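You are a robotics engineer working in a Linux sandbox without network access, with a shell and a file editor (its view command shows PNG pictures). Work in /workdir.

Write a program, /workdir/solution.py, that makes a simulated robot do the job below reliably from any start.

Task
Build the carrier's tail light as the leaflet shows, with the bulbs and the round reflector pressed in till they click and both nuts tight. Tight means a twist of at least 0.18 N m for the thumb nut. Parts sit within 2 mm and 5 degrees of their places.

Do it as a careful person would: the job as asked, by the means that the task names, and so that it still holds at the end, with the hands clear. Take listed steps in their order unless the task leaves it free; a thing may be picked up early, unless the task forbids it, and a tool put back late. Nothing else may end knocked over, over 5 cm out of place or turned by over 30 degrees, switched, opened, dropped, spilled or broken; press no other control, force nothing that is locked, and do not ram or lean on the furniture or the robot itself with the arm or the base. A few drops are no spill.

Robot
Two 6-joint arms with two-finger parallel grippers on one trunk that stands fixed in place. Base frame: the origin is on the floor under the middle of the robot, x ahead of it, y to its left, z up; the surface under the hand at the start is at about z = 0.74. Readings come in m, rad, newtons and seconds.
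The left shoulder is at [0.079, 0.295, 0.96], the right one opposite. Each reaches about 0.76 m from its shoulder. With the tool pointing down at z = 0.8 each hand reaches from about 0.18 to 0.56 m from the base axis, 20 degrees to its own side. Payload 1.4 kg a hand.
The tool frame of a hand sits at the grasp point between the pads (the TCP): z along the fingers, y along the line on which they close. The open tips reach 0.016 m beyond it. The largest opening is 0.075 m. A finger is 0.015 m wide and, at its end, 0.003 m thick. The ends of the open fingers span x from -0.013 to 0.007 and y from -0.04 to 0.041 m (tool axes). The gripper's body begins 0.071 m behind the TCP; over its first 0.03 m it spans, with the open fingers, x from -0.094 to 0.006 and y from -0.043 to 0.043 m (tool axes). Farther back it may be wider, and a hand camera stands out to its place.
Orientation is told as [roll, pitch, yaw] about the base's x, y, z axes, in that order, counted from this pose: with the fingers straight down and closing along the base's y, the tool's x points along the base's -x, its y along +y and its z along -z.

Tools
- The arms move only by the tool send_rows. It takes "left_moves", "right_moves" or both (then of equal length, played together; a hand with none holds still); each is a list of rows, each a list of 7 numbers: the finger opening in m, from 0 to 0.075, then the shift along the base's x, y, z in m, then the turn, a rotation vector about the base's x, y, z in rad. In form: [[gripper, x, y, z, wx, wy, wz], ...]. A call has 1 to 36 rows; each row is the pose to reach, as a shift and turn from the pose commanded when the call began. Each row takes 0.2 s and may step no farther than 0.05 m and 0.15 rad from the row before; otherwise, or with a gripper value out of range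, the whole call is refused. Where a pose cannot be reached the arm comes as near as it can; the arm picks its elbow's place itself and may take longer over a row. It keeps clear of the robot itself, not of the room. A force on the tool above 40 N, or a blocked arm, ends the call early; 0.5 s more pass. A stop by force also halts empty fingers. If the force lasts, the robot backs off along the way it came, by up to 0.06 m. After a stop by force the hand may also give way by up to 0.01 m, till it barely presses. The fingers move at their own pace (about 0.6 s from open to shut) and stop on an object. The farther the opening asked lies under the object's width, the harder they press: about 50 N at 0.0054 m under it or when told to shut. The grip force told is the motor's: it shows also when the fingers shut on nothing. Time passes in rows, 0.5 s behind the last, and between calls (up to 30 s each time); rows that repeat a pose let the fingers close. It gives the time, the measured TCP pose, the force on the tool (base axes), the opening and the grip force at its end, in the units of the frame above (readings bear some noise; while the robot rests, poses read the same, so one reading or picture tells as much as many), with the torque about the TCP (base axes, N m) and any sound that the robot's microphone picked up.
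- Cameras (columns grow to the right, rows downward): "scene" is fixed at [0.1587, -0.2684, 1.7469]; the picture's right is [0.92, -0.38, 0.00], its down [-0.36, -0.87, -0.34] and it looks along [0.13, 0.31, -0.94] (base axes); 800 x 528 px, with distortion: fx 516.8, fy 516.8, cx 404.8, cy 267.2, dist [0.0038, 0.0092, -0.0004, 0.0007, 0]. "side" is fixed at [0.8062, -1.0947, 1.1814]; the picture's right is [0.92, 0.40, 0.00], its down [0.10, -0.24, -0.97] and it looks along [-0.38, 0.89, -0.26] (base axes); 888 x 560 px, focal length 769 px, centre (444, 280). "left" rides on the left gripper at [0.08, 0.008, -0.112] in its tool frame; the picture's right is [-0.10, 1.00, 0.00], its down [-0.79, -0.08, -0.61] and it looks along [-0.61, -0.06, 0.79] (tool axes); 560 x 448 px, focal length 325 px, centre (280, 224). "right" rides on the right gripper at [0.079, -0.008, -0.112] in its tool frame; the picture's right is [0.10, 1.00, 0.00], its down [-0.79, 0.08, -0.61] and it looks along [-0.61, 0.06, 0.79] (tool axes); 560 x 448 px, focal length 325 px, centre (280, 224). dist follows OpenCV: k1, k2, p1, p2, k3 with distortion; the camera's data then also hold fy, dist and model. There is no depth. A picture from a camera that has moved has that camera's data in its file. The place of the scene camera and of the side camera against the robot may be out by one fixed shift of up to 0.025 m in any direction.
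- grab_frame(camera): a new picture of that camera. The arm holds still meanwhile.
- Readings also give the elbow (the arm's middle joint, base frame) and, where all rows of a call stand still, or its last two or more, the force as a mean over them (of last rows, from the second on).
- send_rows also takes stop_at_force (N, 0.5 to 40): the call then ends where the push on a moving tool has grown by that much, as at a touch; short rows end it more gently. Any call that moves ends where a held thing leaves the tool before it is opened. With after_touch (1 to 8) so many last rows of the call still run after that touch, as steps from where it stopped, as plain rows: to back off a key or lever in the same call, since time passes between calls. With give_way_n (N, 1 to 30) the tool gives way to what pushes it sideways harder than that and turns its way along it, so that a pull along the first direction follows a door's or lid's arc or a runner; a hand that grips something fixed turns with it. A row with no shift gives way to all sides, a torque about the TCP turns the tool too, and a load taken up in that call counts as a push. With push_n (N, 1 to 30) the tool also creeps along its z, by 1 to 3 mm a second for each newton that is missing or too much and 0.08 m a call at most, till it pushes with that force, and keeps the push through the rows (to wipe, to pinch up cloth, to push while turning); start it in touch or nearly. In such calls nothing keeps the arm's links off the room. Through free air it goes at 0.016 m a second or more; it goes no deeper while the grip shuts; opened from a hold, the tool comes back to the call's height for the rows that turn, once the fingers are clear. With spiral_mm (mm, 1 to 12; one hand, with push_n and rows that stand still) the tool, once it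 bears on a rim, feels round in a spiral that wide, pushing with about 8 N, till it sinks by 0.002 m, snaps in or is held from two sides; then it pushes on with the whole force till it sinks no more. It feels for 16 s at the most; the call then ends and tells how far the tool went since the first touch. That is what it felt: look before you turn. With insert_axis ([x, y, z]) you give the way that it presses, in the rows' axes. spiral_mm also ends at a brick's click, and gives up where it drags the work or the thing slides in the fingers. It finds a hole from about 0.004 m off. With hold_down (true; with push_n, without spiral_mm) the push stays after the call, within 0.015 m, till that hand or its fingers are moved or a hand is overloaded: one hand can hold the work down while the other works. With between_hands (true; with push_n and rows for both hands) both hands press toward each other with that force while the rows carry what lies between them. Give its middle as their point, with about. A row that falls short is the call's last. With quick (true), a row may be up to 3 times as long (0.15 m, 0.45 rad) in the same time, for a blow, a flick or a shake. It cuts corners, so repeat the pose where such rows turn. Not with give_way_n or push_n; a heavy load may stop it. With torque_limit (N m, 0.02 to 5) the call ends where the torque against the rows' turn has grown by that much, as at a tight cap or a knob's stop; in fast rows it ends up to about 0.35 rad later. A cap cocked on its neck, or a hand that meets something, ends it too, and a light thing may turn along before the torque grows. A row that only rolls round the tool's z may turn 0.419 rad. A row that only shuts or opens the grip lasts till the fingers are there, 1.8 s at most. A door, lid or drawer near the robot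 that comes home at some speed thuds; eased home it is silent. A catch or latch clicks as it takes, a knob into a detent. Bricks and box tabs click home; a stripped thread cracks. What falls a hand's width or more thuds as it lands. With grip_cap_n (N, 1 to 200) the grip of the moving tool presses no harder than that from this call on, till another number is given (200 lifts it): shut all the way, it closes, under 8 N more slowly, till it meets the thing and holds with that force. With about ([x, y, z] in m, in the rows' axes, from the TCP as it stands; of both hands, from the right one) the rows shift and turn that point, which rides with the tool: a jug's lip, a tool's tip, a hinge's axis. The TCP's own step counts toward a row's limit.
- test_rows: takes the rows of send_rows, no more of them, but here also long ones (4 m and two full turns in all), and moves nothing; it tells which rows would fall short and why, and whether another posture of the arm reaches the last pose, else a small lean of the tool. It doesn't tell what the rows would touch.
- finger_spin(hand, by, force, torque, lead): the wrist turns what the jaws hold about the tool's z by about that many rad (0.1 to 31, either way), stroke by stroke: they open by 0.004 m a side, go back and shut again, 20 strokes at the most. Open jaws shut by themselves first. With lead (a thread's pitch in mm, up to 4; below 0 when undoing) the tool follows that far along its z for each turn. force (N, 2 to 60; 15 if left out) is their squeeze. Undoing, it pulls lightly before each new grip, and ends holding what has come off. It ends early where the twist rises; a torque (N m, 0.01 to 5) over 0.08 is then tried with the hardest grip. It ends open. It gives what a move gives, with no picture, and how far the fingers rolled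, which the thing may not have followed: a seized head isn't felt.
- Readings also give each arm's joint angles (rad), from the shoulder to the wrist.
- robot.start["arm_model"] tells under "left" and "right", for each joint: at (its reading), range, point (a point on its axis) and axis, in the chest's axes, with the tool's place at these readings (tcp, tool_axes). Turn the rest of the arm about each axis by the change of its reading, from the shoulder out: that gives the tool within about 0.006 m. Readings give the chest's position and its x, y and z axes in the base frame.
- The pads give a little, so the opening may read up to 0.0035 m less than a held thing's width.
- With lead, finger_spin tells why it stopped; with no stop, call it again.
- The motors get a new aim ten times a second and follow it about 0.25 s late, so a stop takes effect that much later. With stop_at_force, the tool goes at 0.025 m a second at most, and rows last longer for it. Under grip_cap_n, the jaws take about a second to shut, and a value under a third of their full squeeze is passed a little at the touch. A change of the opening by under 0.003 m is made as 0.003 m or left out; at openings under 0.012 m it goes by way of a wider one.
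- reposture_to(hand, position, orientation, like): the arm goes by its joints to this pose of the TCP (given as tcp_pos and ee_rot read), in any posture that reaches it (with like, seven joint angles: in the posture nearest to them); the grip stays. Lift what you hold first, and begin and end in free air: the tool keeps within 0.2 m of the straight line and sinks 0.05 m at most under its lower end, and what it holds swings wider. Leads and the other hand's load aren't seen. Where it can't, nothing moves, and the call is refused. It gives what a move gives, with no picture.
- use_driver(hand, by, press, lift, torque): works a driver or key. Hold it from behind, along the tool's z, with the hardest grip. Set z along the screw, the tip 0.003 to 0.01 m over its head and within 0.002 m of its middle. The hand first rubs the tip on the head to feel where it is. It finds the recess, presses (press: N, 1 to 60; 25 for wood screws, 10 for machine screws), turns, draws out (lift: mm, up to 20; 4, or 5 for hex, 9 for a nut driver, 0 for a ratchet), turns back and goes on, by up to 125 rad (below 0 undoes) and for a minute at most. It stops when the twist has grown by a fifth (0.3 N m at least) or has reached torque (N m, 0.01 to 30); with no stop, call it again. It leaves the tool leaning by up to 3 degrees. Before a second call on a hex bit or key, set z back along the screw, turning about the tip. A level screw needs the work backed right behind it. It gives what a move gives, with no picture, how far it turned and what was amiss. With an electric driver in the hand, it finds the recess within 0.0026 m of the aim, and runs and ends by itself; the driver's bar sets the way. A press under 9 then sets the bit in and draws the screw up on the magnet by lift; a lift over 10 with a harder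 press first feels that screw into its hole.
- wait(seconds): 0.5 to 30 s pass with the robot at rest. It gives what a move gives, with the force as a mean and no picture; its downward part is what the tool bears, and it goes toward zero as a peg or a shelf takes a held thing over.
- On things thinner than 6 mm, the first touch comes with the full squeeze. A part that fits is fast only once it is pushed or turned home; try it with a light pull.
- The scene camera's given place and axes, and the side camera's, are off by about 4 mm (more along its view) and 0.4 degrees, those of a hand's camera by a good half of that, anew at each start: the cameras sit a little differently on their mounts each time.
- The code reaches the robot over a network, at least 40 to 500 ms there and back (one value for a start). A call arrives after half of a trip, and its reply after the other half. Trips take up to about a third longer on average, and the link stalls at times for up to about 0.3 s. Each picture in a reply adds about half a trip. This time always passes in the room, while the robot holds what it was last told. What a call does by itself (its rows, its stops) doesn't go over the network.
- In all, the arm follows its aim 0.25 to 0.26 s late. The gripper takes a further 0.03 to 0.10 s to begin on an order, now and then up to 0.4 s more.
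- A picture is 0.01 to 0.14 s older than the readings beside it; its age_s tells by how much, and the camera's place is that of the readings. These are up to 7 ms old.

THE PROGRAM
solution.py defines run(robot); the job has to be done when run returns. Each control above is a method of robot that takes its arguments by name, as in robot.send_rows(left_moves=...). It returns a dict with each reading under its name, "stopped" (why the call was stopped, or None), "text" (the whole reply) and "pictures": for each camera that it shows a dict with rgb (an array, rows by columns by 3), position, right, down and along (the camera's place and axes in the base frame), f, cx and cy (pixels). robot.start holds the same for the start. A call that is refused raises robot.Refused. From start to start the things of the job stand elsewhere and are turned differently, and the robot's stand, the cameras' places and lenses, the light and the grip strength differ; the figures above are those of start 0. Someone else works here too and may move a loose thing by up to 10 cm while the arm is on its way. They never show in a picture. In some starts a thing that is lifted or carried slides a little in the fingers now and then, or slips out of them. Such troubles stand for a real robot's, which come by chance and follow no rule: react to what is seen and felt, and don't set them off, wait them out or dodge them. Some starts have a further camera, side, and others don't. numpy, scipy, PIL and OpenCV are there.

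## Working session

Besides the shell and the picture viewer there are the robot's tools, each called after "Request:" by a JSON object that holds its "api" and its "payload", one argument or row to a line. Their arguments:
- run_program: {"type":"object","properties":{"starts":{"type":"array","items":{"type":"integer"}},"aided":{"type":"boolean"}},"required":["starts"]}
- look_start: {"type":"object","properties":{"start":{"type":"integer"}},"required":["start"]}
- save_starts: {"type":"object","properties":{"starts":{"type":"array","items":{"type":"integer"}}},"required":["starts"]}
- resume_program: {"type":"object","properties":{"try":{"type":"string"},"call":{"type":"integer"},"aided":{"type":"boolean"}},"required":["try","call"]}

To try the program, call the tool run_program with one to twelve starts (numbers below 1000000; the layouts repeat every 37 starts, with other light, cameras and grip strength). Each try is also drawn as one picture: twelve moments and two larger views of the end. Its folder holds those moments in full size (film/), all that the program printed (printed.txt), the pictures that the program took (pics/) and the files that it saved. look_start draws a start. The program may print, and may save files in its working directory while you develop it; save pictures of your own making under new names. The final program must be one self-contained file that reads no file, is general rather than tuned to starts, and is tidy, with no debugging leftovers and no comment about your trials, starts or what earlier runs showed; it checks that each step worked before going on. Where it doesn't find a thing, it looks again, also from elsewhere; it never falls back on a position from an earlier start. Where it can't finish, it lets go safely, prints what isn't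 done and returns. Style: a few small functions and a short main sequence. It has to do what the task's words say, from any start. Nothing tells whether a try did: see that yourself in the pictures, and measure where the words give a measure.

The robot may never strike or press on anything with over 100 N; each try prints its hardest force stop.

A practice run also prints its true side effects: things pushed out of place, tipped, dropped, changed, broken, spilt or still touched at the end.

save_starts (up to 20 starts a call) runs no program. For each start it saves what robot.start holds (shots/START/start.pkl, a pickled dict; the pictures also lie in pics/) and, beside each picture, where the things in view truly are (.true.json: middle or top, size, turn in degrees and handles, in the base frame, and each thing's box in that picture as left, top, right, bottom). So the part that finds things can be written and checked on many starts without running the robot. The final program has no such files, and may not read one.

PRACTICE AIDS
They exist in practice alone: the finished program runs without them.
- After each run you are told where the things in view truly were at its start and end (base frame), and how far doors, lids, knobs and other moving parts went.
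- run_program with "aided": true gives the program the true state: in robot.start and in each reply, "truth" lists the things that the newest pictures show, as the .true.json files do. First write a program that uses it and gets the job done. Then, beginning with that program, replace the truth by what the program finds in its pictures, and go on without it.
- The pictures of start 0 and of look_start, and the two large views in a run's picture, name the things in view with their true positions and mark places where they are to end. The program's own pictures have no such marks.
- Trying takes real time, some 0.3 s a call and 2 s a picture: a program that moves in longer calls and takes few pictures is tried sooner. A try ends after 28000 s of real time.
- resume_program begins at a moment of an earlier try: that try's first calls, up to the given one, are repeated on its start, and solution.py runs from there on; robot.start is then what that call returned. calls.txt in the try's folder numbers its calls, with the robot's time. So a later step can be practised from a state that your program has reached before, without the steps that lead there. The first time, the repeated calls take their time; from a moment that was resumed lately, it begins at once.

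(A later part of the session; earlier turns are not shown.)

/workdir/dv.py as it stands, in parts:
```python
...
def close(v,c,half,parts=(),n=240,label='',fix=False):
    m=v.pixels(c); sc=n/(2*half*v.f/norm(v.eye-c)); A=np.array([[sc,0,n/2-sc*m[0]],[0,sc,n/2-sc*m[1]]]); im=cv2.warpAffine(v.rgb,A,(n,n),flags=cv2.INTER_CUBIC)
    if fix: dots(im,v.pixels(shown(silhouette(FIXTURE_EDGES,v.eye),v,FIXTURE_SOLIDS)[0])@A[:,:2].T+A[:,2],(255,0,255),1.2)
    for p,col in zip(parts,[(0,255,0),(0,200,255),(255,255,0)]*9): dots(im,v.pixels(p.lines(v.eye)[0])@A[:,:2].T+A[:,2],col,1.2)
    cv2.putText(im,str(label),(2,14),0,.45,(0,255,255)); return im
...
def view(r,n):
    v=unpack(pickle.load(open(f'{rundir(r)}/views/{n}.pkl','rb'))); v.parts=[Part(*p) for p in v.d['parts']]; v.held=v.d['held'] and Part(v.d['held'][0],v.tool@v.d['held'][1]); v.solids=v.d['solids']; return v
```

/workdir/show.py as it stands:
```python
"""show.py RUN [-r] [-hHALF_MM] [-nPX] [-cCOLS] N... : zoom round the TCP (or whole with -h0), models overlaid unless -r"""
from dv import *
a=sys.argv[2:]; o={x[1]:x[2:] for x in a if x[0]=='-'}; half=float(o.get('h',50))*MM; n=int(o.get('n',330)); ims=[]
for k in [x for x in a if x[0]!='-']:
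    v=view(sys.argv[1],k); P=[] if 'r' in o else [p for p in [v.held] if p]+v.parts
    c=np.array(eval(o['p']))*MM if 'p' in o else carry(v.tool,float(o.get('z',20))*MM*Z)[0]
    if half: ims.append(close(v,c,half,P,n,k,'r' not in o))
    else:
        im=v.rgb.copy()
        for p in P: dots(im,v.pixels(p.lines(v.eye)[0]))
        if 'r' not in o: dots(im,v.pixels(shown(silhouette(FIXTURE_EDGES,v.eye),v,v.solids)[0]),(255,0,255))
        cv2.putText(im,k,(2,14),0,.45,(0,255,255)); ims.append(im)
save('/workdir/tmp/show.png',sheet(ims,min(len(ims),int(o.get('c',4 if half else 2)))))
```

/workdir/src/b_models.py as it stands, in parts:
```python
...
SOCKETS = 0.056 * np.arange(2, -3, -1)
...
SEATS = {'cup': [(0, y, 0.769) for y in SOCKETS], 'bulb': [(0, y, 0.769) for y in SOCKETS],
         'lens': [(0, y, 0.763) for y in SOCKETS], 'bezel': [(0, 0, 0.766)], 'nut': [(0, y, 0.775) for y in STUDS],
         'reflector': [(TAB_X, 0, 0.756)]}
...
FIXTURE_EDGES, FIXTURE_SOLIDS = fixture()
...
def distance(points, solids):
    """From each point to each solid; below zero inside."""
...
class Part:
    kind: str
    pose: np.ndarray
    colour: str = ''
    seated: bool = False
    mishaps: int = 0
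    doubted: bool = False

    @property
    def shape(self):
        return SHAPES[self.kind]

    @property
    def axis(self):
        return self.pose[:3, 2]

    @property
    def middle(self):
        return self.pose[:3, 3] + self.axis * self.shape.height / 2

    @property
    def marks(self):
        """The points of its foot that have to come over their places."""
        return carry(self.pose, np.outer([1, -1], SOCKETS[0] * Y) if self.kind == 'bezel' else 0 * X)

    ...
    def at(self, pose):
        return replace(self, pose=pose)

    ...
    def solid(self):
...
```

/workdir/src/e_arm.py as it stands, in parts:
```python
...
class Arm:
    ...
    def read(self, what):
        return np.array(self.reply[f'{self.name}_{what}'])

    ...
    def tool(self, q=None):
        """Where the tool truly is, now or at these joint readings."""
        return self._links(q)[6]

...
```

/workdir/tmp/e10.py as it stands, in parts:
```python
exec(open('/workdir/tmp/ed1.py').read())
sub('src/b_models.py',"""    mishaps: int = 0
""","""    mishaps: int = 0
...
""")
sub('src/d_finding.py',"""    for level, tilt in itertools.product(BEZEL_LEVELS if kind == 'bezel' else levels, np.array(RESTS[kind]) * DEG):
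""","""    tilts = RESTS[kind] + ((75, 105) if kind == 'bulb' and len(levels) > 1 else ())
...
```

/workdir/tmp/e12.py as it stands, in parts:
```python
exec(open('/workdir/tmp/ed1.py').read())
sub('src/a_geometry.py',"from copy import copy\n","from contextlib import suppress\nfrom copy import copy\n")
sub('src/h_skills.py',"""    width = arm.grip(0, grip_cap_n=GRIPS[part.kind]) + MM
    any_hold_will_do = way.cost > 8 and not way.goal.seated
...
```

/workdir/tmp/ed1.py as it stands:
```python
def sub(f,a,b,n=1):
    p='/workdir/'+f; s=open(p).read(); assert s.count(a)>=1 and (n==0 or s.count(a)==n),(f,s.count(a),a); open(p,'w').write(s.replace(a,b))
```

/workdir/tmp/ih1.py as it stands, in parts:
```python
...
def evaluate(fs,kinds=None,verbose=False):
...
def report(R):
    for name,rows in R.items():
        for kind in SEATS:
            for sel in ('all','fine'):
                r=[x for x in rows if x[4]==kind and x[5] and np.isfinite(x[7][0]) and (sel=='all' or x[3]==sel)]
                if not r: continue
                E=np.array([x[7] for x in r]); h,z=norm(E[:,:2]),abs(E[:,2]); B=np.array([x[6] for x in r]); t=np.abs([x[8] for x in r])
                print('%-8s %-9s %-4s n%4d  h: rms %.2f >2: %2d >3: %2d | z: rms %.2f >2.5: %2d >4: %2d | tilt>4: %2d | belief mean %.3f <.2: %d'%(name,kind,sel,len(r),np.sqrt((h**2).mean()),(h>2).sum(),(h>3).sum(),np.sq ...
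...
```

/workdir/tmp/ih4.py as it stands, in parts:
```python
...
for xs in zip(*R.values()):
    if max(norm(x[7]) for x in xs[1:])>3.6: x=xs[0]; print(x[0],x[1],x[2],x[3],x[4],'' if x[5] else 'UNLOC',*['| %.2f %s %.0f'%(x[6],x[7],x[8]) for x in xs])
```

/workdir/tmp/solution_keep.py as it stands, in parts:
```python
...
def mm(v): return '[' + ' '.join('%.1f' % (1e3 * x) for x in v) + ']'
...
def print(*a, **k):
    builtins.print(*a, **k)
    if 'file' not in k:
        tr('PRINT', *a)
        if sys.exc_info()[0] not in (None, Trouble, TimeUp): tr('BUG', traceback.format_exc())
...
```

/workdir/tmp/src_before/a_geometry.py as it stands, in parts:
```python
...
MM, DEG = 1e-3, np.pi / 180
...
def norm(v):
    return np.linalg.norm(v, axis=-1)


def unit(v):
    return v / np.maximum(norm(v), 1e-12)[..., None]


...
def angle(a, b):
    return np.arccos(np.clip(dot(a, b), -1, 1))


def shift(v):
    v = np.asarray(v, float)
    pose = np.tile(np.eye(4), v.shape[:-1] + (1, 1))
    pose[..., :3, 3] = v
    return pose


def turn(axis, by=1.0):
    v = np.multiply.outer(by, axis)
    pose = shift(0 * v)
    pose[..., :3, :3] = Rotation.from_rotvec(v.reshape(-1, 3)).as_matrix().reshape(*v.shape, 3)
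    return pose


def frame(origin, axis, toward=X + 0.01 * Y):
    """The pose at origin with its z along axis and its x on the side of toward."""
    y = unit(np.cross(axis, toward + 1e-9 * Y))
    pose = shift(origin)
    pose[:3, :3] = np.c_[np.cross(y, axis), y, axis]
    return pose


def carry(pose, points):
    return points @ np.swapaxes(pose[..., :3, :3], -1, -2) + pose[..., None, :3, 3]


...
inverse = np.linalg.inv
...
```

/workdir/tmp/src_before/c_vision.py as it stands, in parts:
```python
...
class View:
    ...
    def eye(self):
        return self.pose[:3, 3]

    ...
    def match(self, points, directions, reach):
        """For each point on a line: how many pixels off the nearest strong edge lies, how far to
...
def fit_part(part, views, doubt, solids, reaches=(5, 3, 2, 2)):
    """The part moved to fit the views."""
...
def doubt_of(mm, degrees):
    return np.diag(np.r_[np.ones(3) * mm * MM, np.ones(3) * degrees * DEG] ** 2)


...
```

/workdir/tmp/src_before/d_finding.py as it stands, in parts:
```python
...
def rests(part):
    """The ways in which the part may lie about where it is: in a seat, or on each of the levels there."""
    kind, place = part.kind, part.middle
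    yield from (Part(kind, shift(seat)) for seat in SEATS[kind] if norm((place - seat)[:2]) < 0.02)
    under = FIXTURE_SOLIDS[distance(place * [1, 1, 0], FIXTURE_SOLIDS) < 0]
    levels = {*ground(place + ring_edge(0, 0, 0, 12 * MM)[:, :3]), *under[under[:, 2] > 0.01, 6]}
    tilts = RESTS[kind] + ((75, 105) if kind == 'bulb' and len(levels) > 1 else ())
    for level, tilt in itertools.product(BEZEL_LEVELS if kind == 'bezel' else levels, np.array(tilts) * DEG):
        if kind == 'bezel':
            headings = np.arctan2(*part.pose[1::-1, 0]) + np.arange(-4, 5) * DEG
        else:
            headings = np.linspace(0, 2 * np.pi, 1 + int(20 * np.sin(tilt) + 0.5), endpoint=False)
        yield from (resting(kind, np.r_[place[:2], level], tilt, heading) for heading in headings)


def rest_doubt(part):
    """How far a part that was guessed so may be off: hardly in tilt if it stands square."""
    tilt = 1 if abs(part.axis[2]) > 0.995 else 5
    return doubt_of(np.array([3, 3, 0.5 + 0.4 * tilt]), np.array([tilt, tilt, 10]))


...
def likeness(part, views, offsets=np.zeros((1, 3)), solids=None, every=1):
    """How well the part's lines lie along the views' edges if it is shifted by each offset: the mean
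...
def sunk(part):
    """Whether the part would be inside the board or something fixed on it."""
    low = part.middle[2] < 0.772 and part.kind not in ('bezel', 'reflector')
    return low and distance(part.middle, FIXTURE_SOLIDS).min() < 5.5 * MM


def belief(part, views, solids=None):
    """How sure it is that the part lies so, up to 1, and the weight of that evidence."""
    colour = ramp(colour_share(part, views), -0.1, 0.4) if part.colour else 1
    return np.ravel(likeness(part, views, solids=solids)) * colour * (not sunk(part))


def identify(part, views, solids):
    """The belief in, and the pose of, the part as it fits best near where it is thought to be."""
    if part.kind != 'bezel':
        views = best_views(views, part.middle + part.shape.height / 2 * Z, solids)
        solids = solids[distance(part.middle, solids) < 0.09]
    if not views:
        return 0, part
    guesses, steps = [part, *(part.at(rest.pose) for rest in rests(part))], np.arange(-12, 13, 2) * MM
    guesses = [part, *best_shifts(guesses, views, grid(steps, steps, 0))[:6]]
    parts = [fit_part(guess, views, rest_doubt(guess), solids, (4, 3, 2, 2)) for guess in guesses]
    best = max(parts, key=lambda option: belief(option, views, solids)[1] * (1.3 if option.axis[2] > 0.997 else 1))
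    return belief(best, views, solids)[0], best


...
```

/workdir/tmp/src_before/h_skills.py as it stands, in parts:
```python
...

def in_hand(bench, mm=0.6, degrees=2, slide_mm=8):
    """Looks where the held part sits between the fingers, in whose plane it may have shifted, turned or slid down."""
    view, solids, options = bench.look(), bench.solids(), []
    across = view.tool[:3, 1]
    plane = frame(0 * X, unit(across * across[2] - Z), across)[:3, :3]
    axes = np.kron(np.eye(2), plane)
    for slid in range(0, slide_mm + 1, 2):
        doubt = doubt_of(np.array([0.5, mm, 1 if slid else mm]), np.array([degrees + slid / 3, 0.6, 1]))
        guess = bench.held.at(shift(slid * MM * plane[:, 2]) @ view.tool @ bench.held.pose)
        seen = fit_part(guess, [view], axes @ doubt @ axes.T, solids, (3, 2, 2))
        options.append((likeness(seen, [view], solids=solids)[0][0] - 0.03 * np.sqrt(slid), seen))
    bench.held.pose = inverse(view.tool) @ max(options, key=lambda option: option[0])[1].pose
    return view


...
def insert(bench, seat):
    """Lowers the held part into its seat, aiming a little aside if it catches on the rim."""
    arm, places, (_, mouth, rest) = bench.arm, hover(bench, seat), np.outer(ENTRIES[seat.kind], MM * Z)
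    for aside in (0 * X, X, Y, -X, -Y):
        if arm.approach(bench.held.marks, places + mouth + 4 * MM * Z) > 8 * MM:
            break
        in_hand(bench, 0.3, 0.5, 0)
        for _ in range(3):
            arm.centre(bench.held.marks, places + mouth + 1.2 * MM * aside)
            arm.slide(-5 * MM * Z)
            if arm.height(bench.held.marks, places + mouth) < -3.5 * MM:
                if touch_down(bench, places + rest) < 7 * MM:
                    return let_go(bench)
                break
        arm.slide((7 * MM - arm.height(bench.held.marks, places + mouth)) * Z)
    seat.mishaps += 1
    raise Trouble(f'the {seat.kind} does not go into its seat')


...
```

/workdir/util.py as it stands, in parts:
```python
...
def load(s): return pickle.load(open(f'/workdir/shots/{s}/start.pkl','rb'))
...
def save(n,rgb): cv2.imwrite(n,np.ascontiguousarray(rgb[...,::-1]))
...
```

View /workdir/tmp/show.png

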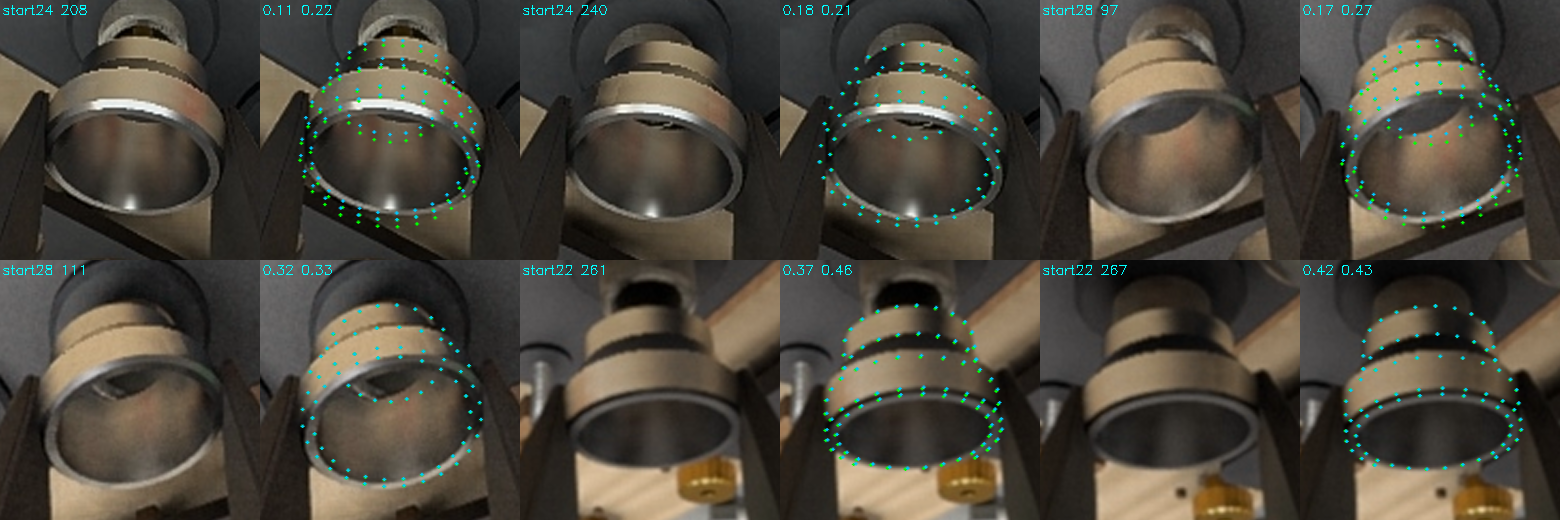

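```bash
cd /workdir; cat > tmp/ih5.py <<'E'
import sys; sys.path.insert(0,'/workdir/tmp')
from ih1 import *
def make(name,table,floor=.25):
    def f(view,held,solids,mm,degrees,slide_mm,first):
        options=[]
        across = view.tool[:3, 1]
        plane = frame(0 * X, unit(across * across[2] - Z), across)[:3, :3]
        axes = np.kron(np.eye(2), plane)
        now=held.at(view.tool@held.pose)
        for slid,cant,cost in table[:None if slide_mm else 1]:
            doubt = doubt_of(np.array([0.5, mm, 1 if slid else mm]), np.array([degrees + max(slid,0) / 3, 3 if cant else 0.6, 1]))
            pivot=shift(carry(view.tool,10*MM*Z)[0])
            guess = now.at(shift(slid * MM * plane[:, 2]) @ pivot@turn(plane[:,1],cant*DEG)@inverse(pivot) @ now.pose)
            seen = fit_part(guess, [view], axes @ doubt @ axes.T, solids, (3, 2, 2))
            l=likeness(seen, [view], solids=solids)[0][0]
            options.append((l - cost if cost else max(l,floor), seen))
        return max(options, key=lambda option: option[0])[1]
    f.__name__=name; return f
T=[(0,0,0),(2,0,.08),(4,0,.11),(6,0,.13),(8,0,.15),(-2,0,.11),(-4,0,.15),(-6,0,.18)]
fs=[make('f',T),make('g',T+[(0,12,.15),(0,-12,.15)])]
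if sys.argv[0].endswith('ih5.py'):
  t=time.time(); R=evaluate(fs,['cup','bulb','bezel']); report(R); print(time.time()-t)
  for xs in zip(*R.values()):
    if max(norm(x[7]) for x in xs)>3.8 or max(abs(x[8]) for x in xs)>7: x=xs[0]; print(x[0],x[1],x[2],x[3],x[4],'' if x[5] else 'UNLOC',*['| %.2f %s %.0f'%(x[6],x[7],x[8]) for x in xs])
E
./py tmp/ih5.py; sed -n 1,55p src/a_geometry.py | grep -n -A8 "^def frame\|^def turn"
```

```text
f        cup       all  n 487  h: rms 0.90 >2: 16 >3:  2 | z: rms 0.79 >2.5:  6 >4:  1 | tilt>4: 37 | belief mean 0.400 <.2: 8
f        cup       fine n 167  h: rms 1.01 >2:  9 >3:  1 | z: rms 0.80 >2.5:  1 >4:  0 | tilt>4: 16 | belief mean 0.383 <.2: 3
f        bulb      all  n 810  h: rms 0.86 >2: 27 >3:  4 | z: rms 1.25 >2.5: 19 >4:  4 | tilt>4: 14 | belief mean 0.406 <.2: 42
f        bulb      fine n 151  h: rms 0.64 >2:  1 >3:  0 | z: rms 1.23 >2.5:  3 >4:  1 | tilt>4:  1 | belief mean 0.309 <.2: 21
f        bezel     all  n  86  h: rms 0.65 >2:  1 >3:  0 | z: rms 0.47 >2.5:  0 >4:  0 | tilt>4:  1 | belief mean 0.558 <.2: 1
f        bezel     fine n  35  h: rms 0.54 >2:  0 >3:  0 | z: rms 0.38 >2.5:  0 >4:  0 | tilt>4:  1 | belief mean 0.535 <.2: 1
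g        cup       all  n 487  h: rms 0.90 >2: 16 >3:  2 | z: rms 0.79 >2.5:  6 >4:  1 | tilt>4: 37 | belief mean 0.400 <.2: 8
g        cup       fine n 167  h: rms 1.01 >2:  9 >3:  1 | z: rms 0.80 >2.5:  1 >4:  0 | tilt>4: 16 | belief mean 0.383 <.2: 3
g        bulb      all  n 810  h: rms 0.86 >2: 27 >3:  4 | z: rms 1.25 >2.5: 19 >4:  4 | tilt>4: 15 | belief mean 0.406 <.2: 42
g        bulb      fine n 151  h: rms 0.64 >2:  1 >3:  0 | z: rms 1.23 >2.5:  3 >4:  1 | tilt>4:  1 | belief mean 0.309 <.2: 21
g        bezel     all  n  86  h: rms 0.65 >2:  1 >3:  0 | z: rms 0.47 >2.5:  0 >4:  0 | tilt>4:  1 | belief mean 0.558 <.2: 1
g        bezel     fine n  35  h: rms 0.54 >2:  0 >3:  0 | z: rms 0.38 >2.5:  0 >4:  0 | tilt>4:  1 | belief mean 0.535 <.2: 1
139.5501320362091
032_start22 261 1 plain cup  | 0.43 [-2.2  2.6  2.5] -0 | 0.43 [-2.2  2.6  2.5] -0
032_start22 267 2 fine cup  | 0.43 [-2.1  2.7  2. ] -0 | 0.43 [-2.1  2.7  2. ] -0
032_start22 831 0 plain bulb  | 0.36 [-0.1 -0.8 -0.5] -9 | 0.36 [-0.1 -0.8 -0.5] -9
032_start22 833 1 plain bulb  | 0.53 [-0.6  0.   0.8] -8 | 0.53 [-0.6  0.   0.8] -8
032_start24 206 0 plain cup  | 0.11 [2.5 0.8 0.5] 15 | 0.11 [2.5 0.8 0.5] 15
032_start24 208 1 plain cup  | 0.16 [ 1.8 -0.4 -0.9] -14 | 0.16 [ 1.8 -0.4 -0.9] -14
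032_start24 214 2 fine cup  | 0.15 [ 1.7  0.1 -0.8] -14 | 0.15 [ 1.7  0.1 -0.8] -14
032_start24 224 3 fine cup  | 0.16 [ 1.6 -0.9 -0.3] -13 | 0.16 [ 1.6 -0.9 -0.3] -13
032_start24 240 4 fine cup  | 0.16 [ 1.6 -0.8 -1.2] -13 | 0.16 [ 1.6 -0.8 -1.2] -13
032_start24 256 5 fine cup  | 0.21 [ 1.5 -0.2 -1.1] -13 | 0.21 [ 1.5 -0.2 -1.1] -13
032_start24 276 6 fine cup  | 0.20 [ 1.3 -0.4 -0.5] -11 | 0.20 [ 1.3 -0.4 -0.5] -11
032_start24 296 7 loose cup  | 0.31 [ 1.2 -0.6 -2.3] -9 | 0.31 [ 1.2 -0.6 -2.3] -9
032_start24 298 8 plain cup  | 0.30 [ 1.4  0.6 -2.6] -8 | 0.30 [ 1.4  0.6 -2.6] -8
032_start28 95 0 plain cup  | 0.22 [ 2.4  0.1 -1.4] 13 | 0.22 [ 2.4  0.1 -1.4] 13
032_start28 97 1 plain cup  | 0.19 [ 2.4 -0.  -1.7] -13 | 0.19 [ 2.4 -0.  -1.7] -13
032_start28 111 2 fine cup  | 0.21 [ 2.4 -0.1 -1. ] -14 | 0.21 [ 2.4 -0.1 -1. ] -14
032_start28 122 3 fine cup  | 0.20 [ 2.2 -0.1 -1.8] -13 | 0.20 [ 2.2 -0.1 -1.8] -13
032_start28 236 0 plain cup  | 0.24 [ 1.  -0.8 -2.6] 11 | 0.24 [ 1.  -0.8 -2.6] 11
032_start28 238 1 plain cup  | 0.33 [ 1.3 -0.1 -2.1] -9 | 0.33 [ 1.3 -0.1 -2.1] -9
032_start28 246 2 fine cup  | 0.36 [ 1.4 -0.6 -1.8] -9 | 0.36 [ 1.4 -0.6 -1.8] -9
032_start28 254 3 fine cup  | 0.34 [ 0.9 -0.1 -1.5] -9 | 0.34 [ 0.9 -0.1 -1.5] -9
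036_start26 162 0 plain cup  | -0.00 [-1.7 -0.6 -4.3] 1 | -0.00 [-1.7 -0.6 -4.3] 1
036_start6 449 1 plain bulb  | 0.22 [ 0.7 -0.6  2. ] -2 | 0.41 [-1.4 -0.5  2.4] 11
036_start6 732 2 plain bulb  | 0.43 [ 1.1 -0.4  3.8] 0 | 0.43 [ 1.1 -0.4  3.8] 0
036_start9 617 0 plain bulb  | 0.50 [-2.5  2.4  1.6] -1 | 0.50 [-2.5  2.4  1.6] -1
036_start9 619 1 plain bulb  | 0.46 [ 0.2 -0.8  3.8] -0 | 0.46 [ 0.2 -0.8  3.8] -0
039_start77 1678 6 fine bezel  | 0.18 [nan nan nan] -7 | 0.18 [nan nan nan] -7
039_start78 738 0 plain bulb  | 0.04 [-1.9  0.8 -5.8] -33 | 0.04 [-1.9  0.8 -5.8] -33
039_start78 740 1 plain bulb  | 0.12 [-2.1  1.5 -5.4] -33 | 0.12 [-2.1  1.5 -5.4] -33
039_start78 752 2 fine bulb  | 0.27 [-1.6  1.3 -5.4] -33 | 0.27 [-1.6  1.3 -5.4] -33
039_start78 1387 0 plain bulb  | 0.14 [-1.2  3.7 14.8] 75 | 0.14 [-1.2  3.7 14.8] 75
039_start78 1389 1 plain bulb  | 0.03 [nan nan nan] 89 | 0.03 [nan nan nan] 89
41:def turn(axis, by=1.0):
42-    v = np.multiply.outer(by, axis)
43-    pose = shift(0 * v)
44-    pose[..., :3, :3] = Rotation.from_rotvec(v.reshape(-1, 3)).as_matrix().reshape(*v.shape, 3)
45-    return pose
46-
47-
48:def frame(origin, axis, toward=X + 0.01 * Y):
49-    """The pose at origin with its z along axis and its x on the side of toward."""
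50-    y = unit(np.cross(axis, toward + 1e-9 * Y))
51-    pose = shift(origin)
52-    pose[:3, :3] = np.c_[np.cross(y, axis), y, axis]
53-    return pose
54-
55-
```

```bash
cd /workdir; grep -hno "\(examined\|FAILED\) bulb.*bulb\[[-0-9. ]* 7[89][0-9].0\] t[1-9][0-9]* z[^]]*\]" runs/03*/trace.txt runs/02[6-9]*/trace.txt | cut -c1-200 | head -30; grep -n -B4 "\(examined\|FAILED\) bulb.*bulb\[[-0-9. ]* 7[89][0-9].0\] t[1-9][0-9]* z" runs/039_start78/trace.txt | grep look | cut -c1-40
```

```text
785:examined bulb white [-4.0 58.5 775.0] tilt 73 belief 0.42 moved 16.3 ['bulb[-7.0 60.0 792.0] t39 z[0.77, 0.814]
850:examined bulb white [-8.4 60.2 786.3] tilt 0 belief 0.50 moved 12.2 ['bulb[-7.0 60.0 792.0] t40 z[0.77, 0.814]
900:examined bulb white [-7.2 60.2 786.8] tilt 0 belief 0.37 moved 1.3 ['bulb[-6.0 59.0 792.0] t36 z[0.77, 0.814]
960:FAILED bulb white [-3.0 121.6 773.8] tilt 74 belief 0.34 moved 21.2 ['bulb[-5.0 115.0 794.0] t53 z[0.773, 0.815]
1677:examined bulb white [0.8 113.2 773.2] tilt 75 belief 0.39 moved 13.9 ['bulb[-8.0 113.0 793.0] t38 z[0.772, 0.814]
782- #619 look l ok tool [-16.1 51.9 845
784- #621 look l ok tool [-34.6 81.6 831
847- #677 look l ok tool [5.3 72.1 832.1
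849- #679 look l ok tool [-30.2 73.9 826
897- #718 look r ok tool [-21.6 70.3 841
899- #720 look r ok tool [-54.3 64.0 818
957- #765 look l ok tool [-16.3 108.9 85
959- #767 look l ok tool [-8.3 148.5 838
1674- #1370 look l ok tool [-3.7 126.7 8
1676- #1372 look l ok tool [-30.8 110.0 
```

```bash
cd /workdir; ./py show.py 039_start78 -r -h35 "-p(-0.005,0.058,0.79)" 619 621 677 679 718 720 && cp tmp/show.png tmp/s1.png; ./py show.py 039_start78 -r -h35 "-p(-0.005,0.113,0.79)" 765 767 1370 1372;  ./py -c "
from PIL import Image
a,b=Image.open('tmp/s1.png'),Image.open('tmp/show.png'); c=Image.new('RGB',(max(a.width,b.width),a.height+b.height)); c.paste(a,(0,0)); c.paste(b,(0,a.height)); c.save('tmp/show.png'); print(c.size)"
```

```text
(1320, 990)
```

View /workdir/tmp/show.png

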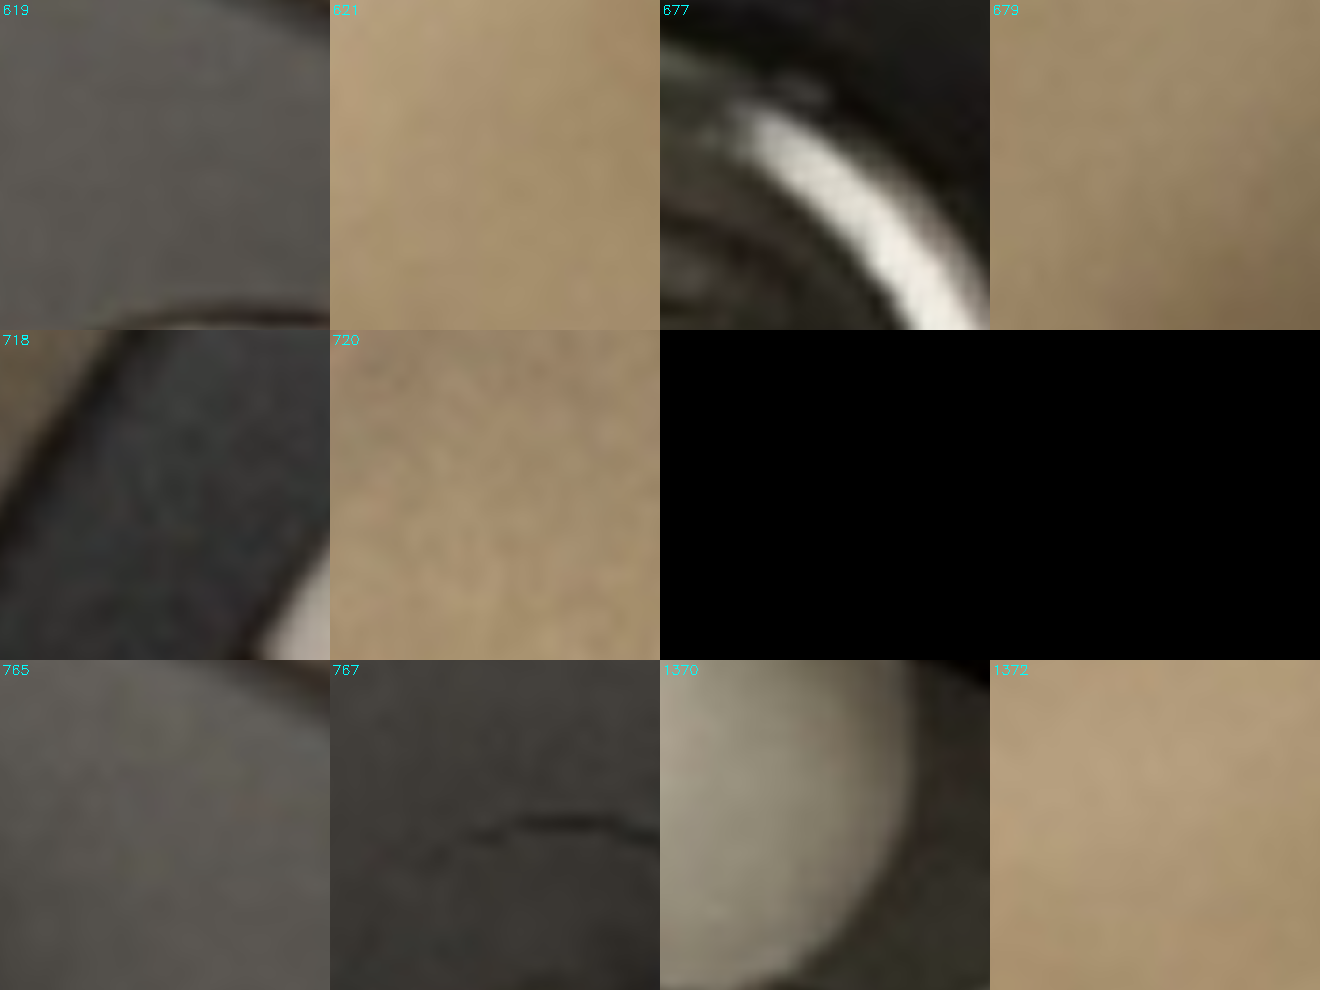

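```bash
cd /workdir; cat > tmp/e1.py <<'E'
exec(open('/workdir/tmp/ed1.py').read())
sub('src/h_skills.py','''def in_hand(bench, mm=0.6, degrees=2, slide_mm=8):
    """Looks where the held part sits between the fingers, in whose plane it may have shifted, turned or slid down."""''',
'''def in_hand(bench, mm=0.6, degrees=2, slides=range(-6, 9, 2)):
    """Looks where the held part sits between the fingers, in whose plane it may have shifted, turned or,
    if the picture clearly says so, slid by some mm."""''')
sub('src/h_skills.py','''    for slid in range(0, slide_mm + 1, 2):
        doubt = doubt_of(np.array([0.5, mm, 1 if slid else mm]), np.array([degrees + slid / 3, 0.6, 1]))''',
'''    for slid in slides:
        doubt = doubt_of(np.array([0.5, mm, 1 if slid else mm]), np.array([degrees + max(slid, 0) / 3, 0.6, 1]))''')
sub('src/h_skills.py','''        options.append((likeness(seen, [view], solids=solids)[0][0] - 0.03 * np.sqrt(slid), seen))
''','''        score = likeness(seen, [view], solids=solids)[0][0]
        options.append((score - 0.055 * np.sqrt(max(slid, -1.8 * slid)) if slid else max(score, 0.25), seen))
''')
sub('src/h_skills.py','in_hand(bench, 0.3, 0.5, 0)','in_hand(bench, 0.3, 0.5, [0])')
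sub('src/b_models.py','''    @property
    def near_seat(self):
        return norm((self.pose[:3, 3] - SEATS[self.kind])[:, :2]).min() < 0.015
''','''    @property
    def off_seat(self):
        """How far aside of the nearest seat for its kind it is."""
        return norm((self.middle - SEATS[self.kind])[:, :2]).min()

    @property
    def near_seat(self):
        return self.off_seat < 0.015
''')
sub('src/d_finding.py','''    """The ways in which the part may lie about where it is: in a seat, or on each of the levels there."""
    kind, place = part.kind, part.middle
    yield from (Part(kind, shift(seat)) for seat in SEATS[kind] if norm((place - seat)[:2]) < 0.02)
''','''    """The ways in which the part may lie about where it is: in a seat, leaning in a cup, or on each of the levels there."""
    kind, place = part.kind, part.middle
    for seat in (shift(seat) for seat in SEATS[kind] if norm((place - seat)[:2]) < 0.02):
        yield Part(kind, seat)
        for tilt, heading in itertools.product((25, 40, 55, 90, 140) * (kind == 'bulb'), np.arange(0, 360, 30) * DEG):
            yield Part(kind, seat @ turn(Z, heading) @ shift([7 * MM, 0, 24 * MM]) @ turn(Y, tilt * DEG) @ shift(-18 * MM * Z))
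''')
sub('src/d_finding.py','''    low = part.middle[2] < 0.772 and part.kind not in ('bezel', 'reflector')
    return low and distance(part.middle, FIXTURE_SOLIDS).min() < 5.5 * MM
''','''    low = part.middle[2] < {'bezel': 0, 'reflector': 0, 'bulb': 0.782}.get(part.kind, 0.772)
    in_socket_wall = part.kind == 'bulb' and part.middle[2] < 0.7895 and 4 * MM < part.off_seat < 0.02
    return in_socket_wall or low and distance(part.middle, FIXTURE_SOLIDS).min() < 5.5 * MM
''')
sub('src/d_finding.py','''    best = max(parts, key=lambda option: belief(option, views, solids)[1] * (1.3 if option.axis[2] > 0.997 else 1))
    return belief(best, views, solids)[0], best
''','''    best = max(parts, key=weight)
    if part.kind == 'bezel':  # its holes also fit when it is taken to lie one or two of them along
        guesses = [best.at(best.pose @ shift(along * Y)) for along in SOCKETS]
        best = max((fit_part(guess, views, rest_doubt(guess), solids) for guess in guesses), key=weight)
    return belief(best, views, solids)[0], best
''')
sub('src/d_finding.py','''    if not views:
        return 0, part
    guesses, steps''','''    if not views:
        return 0, part

    def weight(option):
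        return belief(option, views, solids)[1] * (1.3 if option.axis[2] > 0.997 else 1)

    guesses, steps''')
E
./py tmp/e1.py; cat > tmp/ex0.py <<'E'
# replay of logged examine calls
from dv import *
import re
def cases(pattern,want):
    for d in sorted(glob.glob('runs/'+pattern)):
        run=d[5:]; looks=[]; o=pickle.load(open(sorted(glob.glob(d+'/ck/*.pkl'))[0],'rb'))[2]['origin']
        for l in open(d+'/trace.txt'):
            m=re.match(r' #(\d+) look',l)
            if m: looks.append(int(m.group(1)))
            m=re.match(r'   (examined|EXAMINE FAILED) (\w+) (\w*) \[([^\]]*)\] tilt (\d+) belief (\S+) moved (\S+)',l)
            if m:
                kind,mid=m.group(2),np.array(m.group(4).split(),float)/1e3
                if not want(kind,mid,run): continue
                V=[view(run,n) for n in looks[-(4 if kind=='bezel' else 2):]]
                P=[p for p in V[-1].parts if p.kind==kind and not p.seated and abs(norm(p.middle-mid)*1e3-float(m.group(7)))<.3]
                if not P: continue
                solids=np.array([*FIXTURE_SOLIDS,*[p.solid() for p in V[-1].parts if p is not P[0]]])
                T=[t for t in V[-1].d['truth'] or [] if t['name'].endswith(kind)]
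                t=min(T,key=lambda t:norm(np.array(t['centre'])-o-mid)) if T else None
                yield run,looks[-1],P[0],V,solids,(float(m.group(6)),mid,int(m.group(5))),t and (np.array(t['centre'])-o,t['tilt'])
if sys.argv[0].endswith('ex0.py'):
  n=0; ims=[]; t0=time.time()
  for run,k,p,V,solids,old,t in cases(sys.argv[1],lambda kind,mid,run:kind==sys.argv[2] and (kind=='bezel' or norm((mid-SEATS[kind])[:,:2]).min()<.03)):
    s,q=identify(p,V,solids); n+=1; tilt=angle(q.axis,Z)/DEG
    if norm(q.middle-old[1])>.0015 or abs(tilt-old[2])>3 or t and norm(q.middle-t[0])>.003:
        print(run,k,'old %.2f'%old[0],old[1]*1e3,old[2],'new %.2f'%s,q.middle*1e3,round(tilt),'true',t and (t[0]*1e3,t[1]))
        ims+=[close(v,q.middle,.2 if p.kind=='bezel' else .035,[q],260,k) for v in V[:2]]
  print(n,time.time()-t0)
  if ims: save('tmp/show.png',sheet(ims[:24],6))
E
./py tmp/ex0.py '03[69]_*' bulb; cp tmp/show.png tmp/s1.png;  ./py tmp/ex0.py '03[69]_*' bezel
```

```text
036_start13 626 old 0.62 [  0.1  56.1 790.3] 2 new 0.52 [ -1.2  55.8 793. ] 18 true (array([  0.,  56., 788.]), 0)
036_start13 817 old 0.51 [  -0. -112.  791.] 1 new 0.55 [   2.  -112.4  793.6] 16 true (array([   0., -112.,  788.]), 0)
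036_start13 853 old 0.58 [   0.2 -111.6  791.3] 1 new 0.58 [   0.2 -111.6  791.3] 1 true (array([   0., -112.,  788.]), 0)
036_start19 458 old 0.58 [   0.8 -112.1  788.1] 0 new 0.61 [   2.4 -112.5  789.8] 12 true (array([   0., -112.,  788.]), 0)
036_start19 648 old 0.69 [  0.3 -55.8 788. ] 0 new 0.68 [  0.2 -55.6 790.3] 0 true (array([  0., -56., 788.]), 0)
036_start31 793 old 0.63 [  0.3  55.5 790.5] 1 new 0.53 [ -0.7  51.2 793. ] 25 true (array([  1.,  56., 788.]), 0)
036_start32 379 old 0.65 [   0.8 -112.1  789.6] 2 new 0.57 [   1.7 -111.9  794.2] 27 true (array([   0., -112.,  788.]), 0)
036_start32 440 old 0.65 [  0.8 -56.  789.2] 1 new 0.56 [  1.6 -56.  795.1] 27 true (array([  0., -56., 788.]), 0)
036_start33 372 old 0.69 [   0.  -111.8  788. ] 0 new 0.54 [   2.  -116.2  793.2] 25 true (array([   0., -112.,  788.]), 0)
036_start33 562 old 0.64 [  0.1 111.7 789.7] 0 new 0.52 [ -1.3 111.1 792.9] 19 true (array([  0., 112., 788.]), 0)
036_start33 681 old 0.56 [ -0.2  -0.1 791. ] 1 new 0.56 [ -0.2  -0.1 791. ] 1 true (array([  0.,   0., 788.]), 0)
036_start35 765 old 0.76 [  0.6  56.2 788.9] 0 new 0.66 [ -2.4  56.5 790.4] 19 true (array([  0.,  56., 788.]), 0)
036_start35 881 old 0.69 [  0.4   0.3 789.5] 1 new 0.61 [ -2.2   0.2 790.3] 17 true (array([  0.,   0., 788.]), 0)
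036_start36 585 old 0.58 [  0.3  55.9 787.9] 0 new 0.41 [  3.8  52.3 793.7] 145 true (array([ -0.,  56., 788.]), 0)
036_start9 718 old 0.76 [  0.4   0.1 788.6] 0 new 0.72 [  0.5  -0.2 790.4] 1 true (array([ -0.,   0., 788.]), 0)
036_start9 928 old 0.57 [ -0.1  55.8 789.2] 1 new 0.48 [ -0.   55.  797.4] 46 true (array([ -0.,  56., 788.]), 0)
039_start74 424 old 0.58 [  0.4 -55.7 788.6] 0 new 0.54 [  1.1 -55.8 795.2] 29 true (array([  0., -56., 788.]), 0)
039_start74 572 old 0.45 [  0.3  56.  790.8] 1 new 0.48 [  1.6  55.8 794.6] 32 true (array([  0.,  56., 788.]), 0)
039_start75 463 old 0.68 [  0.6 -56.4 788.4] 0 new 0.48 [  5.9 -57.3 792.7] 145 true (array([  0., -56., 788.]), 0)
039_start75 851 old 0.53 [  0.1  55.8 791.2] 0 new 0.59 [  1.3  55.1 795.3] 20 true (array([  0.,  56., 788.]), 0)
039_start78 325 old 0.69 [   0.5 -112.4  788. ] 0 new 0.58 [   1.9 -112.5  794. ] 33 true (array([   0., -112.,  788.]), 0)
039_start78 621 old 0.42 [ -4.   58.5 775. ] 73 new 0.71 [ -6.9  59.9 792.8] 44 true (array([ -7.,  60., 792.]), 39)
039_start78 679 old 0.50 [ -8.4  60.2 786.3] 0 new 0.69 [ -7.3  59.8 792.7] 46 true (array([ -7.,  60., 792.]), 40)
039_start78 720 old 0.37 [ -7.2  60.2 786.8] 0 new 0.63 [ -6.6  59.7 793.9] 38 true (array([ -6.,  59., 792.]), 36)
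039_start78 767 old 0.34 [ -3.  121.6 773.8] 74 new 0.62 [ -5.7 115.2 795. ] 53 true (array([ -5., 115., 794.]), 53)
039_start78 1238 old 0.70 [  0.   -0.2 789.4] 1 new 0.59 [  1.2  -0.1 794. ] 29 true (array([ -1.,   0., 788.]), 0)
039_start78 1372 old 0.39 [  0.8 113.2 773.2] 75 new 0.77 [ -7.5 113.2 793.5] 45 true (array([ -8., 113., 793.]), 38)
039_start81 677 old 0.56 [ -0.3 111.7 789.3] 1 new 0.48 [ -4.5 111.9 791.2] 27 true (array([  0., 112., 788.]), 0)
039_start81 814 old 0.55 [  0.1  55.5 789.4] 1 new 0.41 [  6.5  55.7 790.1] 145 true (array([  0.,  56., 788.]), 0)
039_start82 415 old 0.73 [  0.1 -56.1 790.5] 0 new 0.66 [  2.2 -56.7 792.6] 14 true (array([  0., -56., 788.]), 0)
039_start82 582 old 0.64 [ -0.2 111.6 789.4] 1 new 0.43 [ -0.8 106.3 793.2] 147 true (array([  0., 112., 788.]), 0)
039_start82 847 old 0.55 [ -0.1  -0.1 790.5] 1 new 0.41 [ -3.7  -4.1 793.7] 144 true (array([  0.,   0., 788.]), 0)
115 26.240191221237183
039_start77 1192 old 0.59 [ 93.5  57.1 763.7] 0 new 0.70 [ 93.5   1.2 763.7] 0 true (array([ 94.,   1., 763.]), 0)
039_start77 1389 old 0.58 [-141.5   90.1  753.6] 0 new 0.67 [-141.    34.1  753.5] 0 true (array([-141.,   34.,  753.]), 0)
039_start77 1557 old 0.60 [-142.    88.5  753.5] 0 new 0.67 [-142.1   32.5  753.5] 0 true (array([-142.,   32.,  753.]), 0)
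039_start77 1753 old 0.61 [-140.9   88.7  753.5] 0 new 0.69 [-141.2   32.7  753.4] 0 true (array([-141.,   33.,  753.]), 0)
49 66.7293815612793
```

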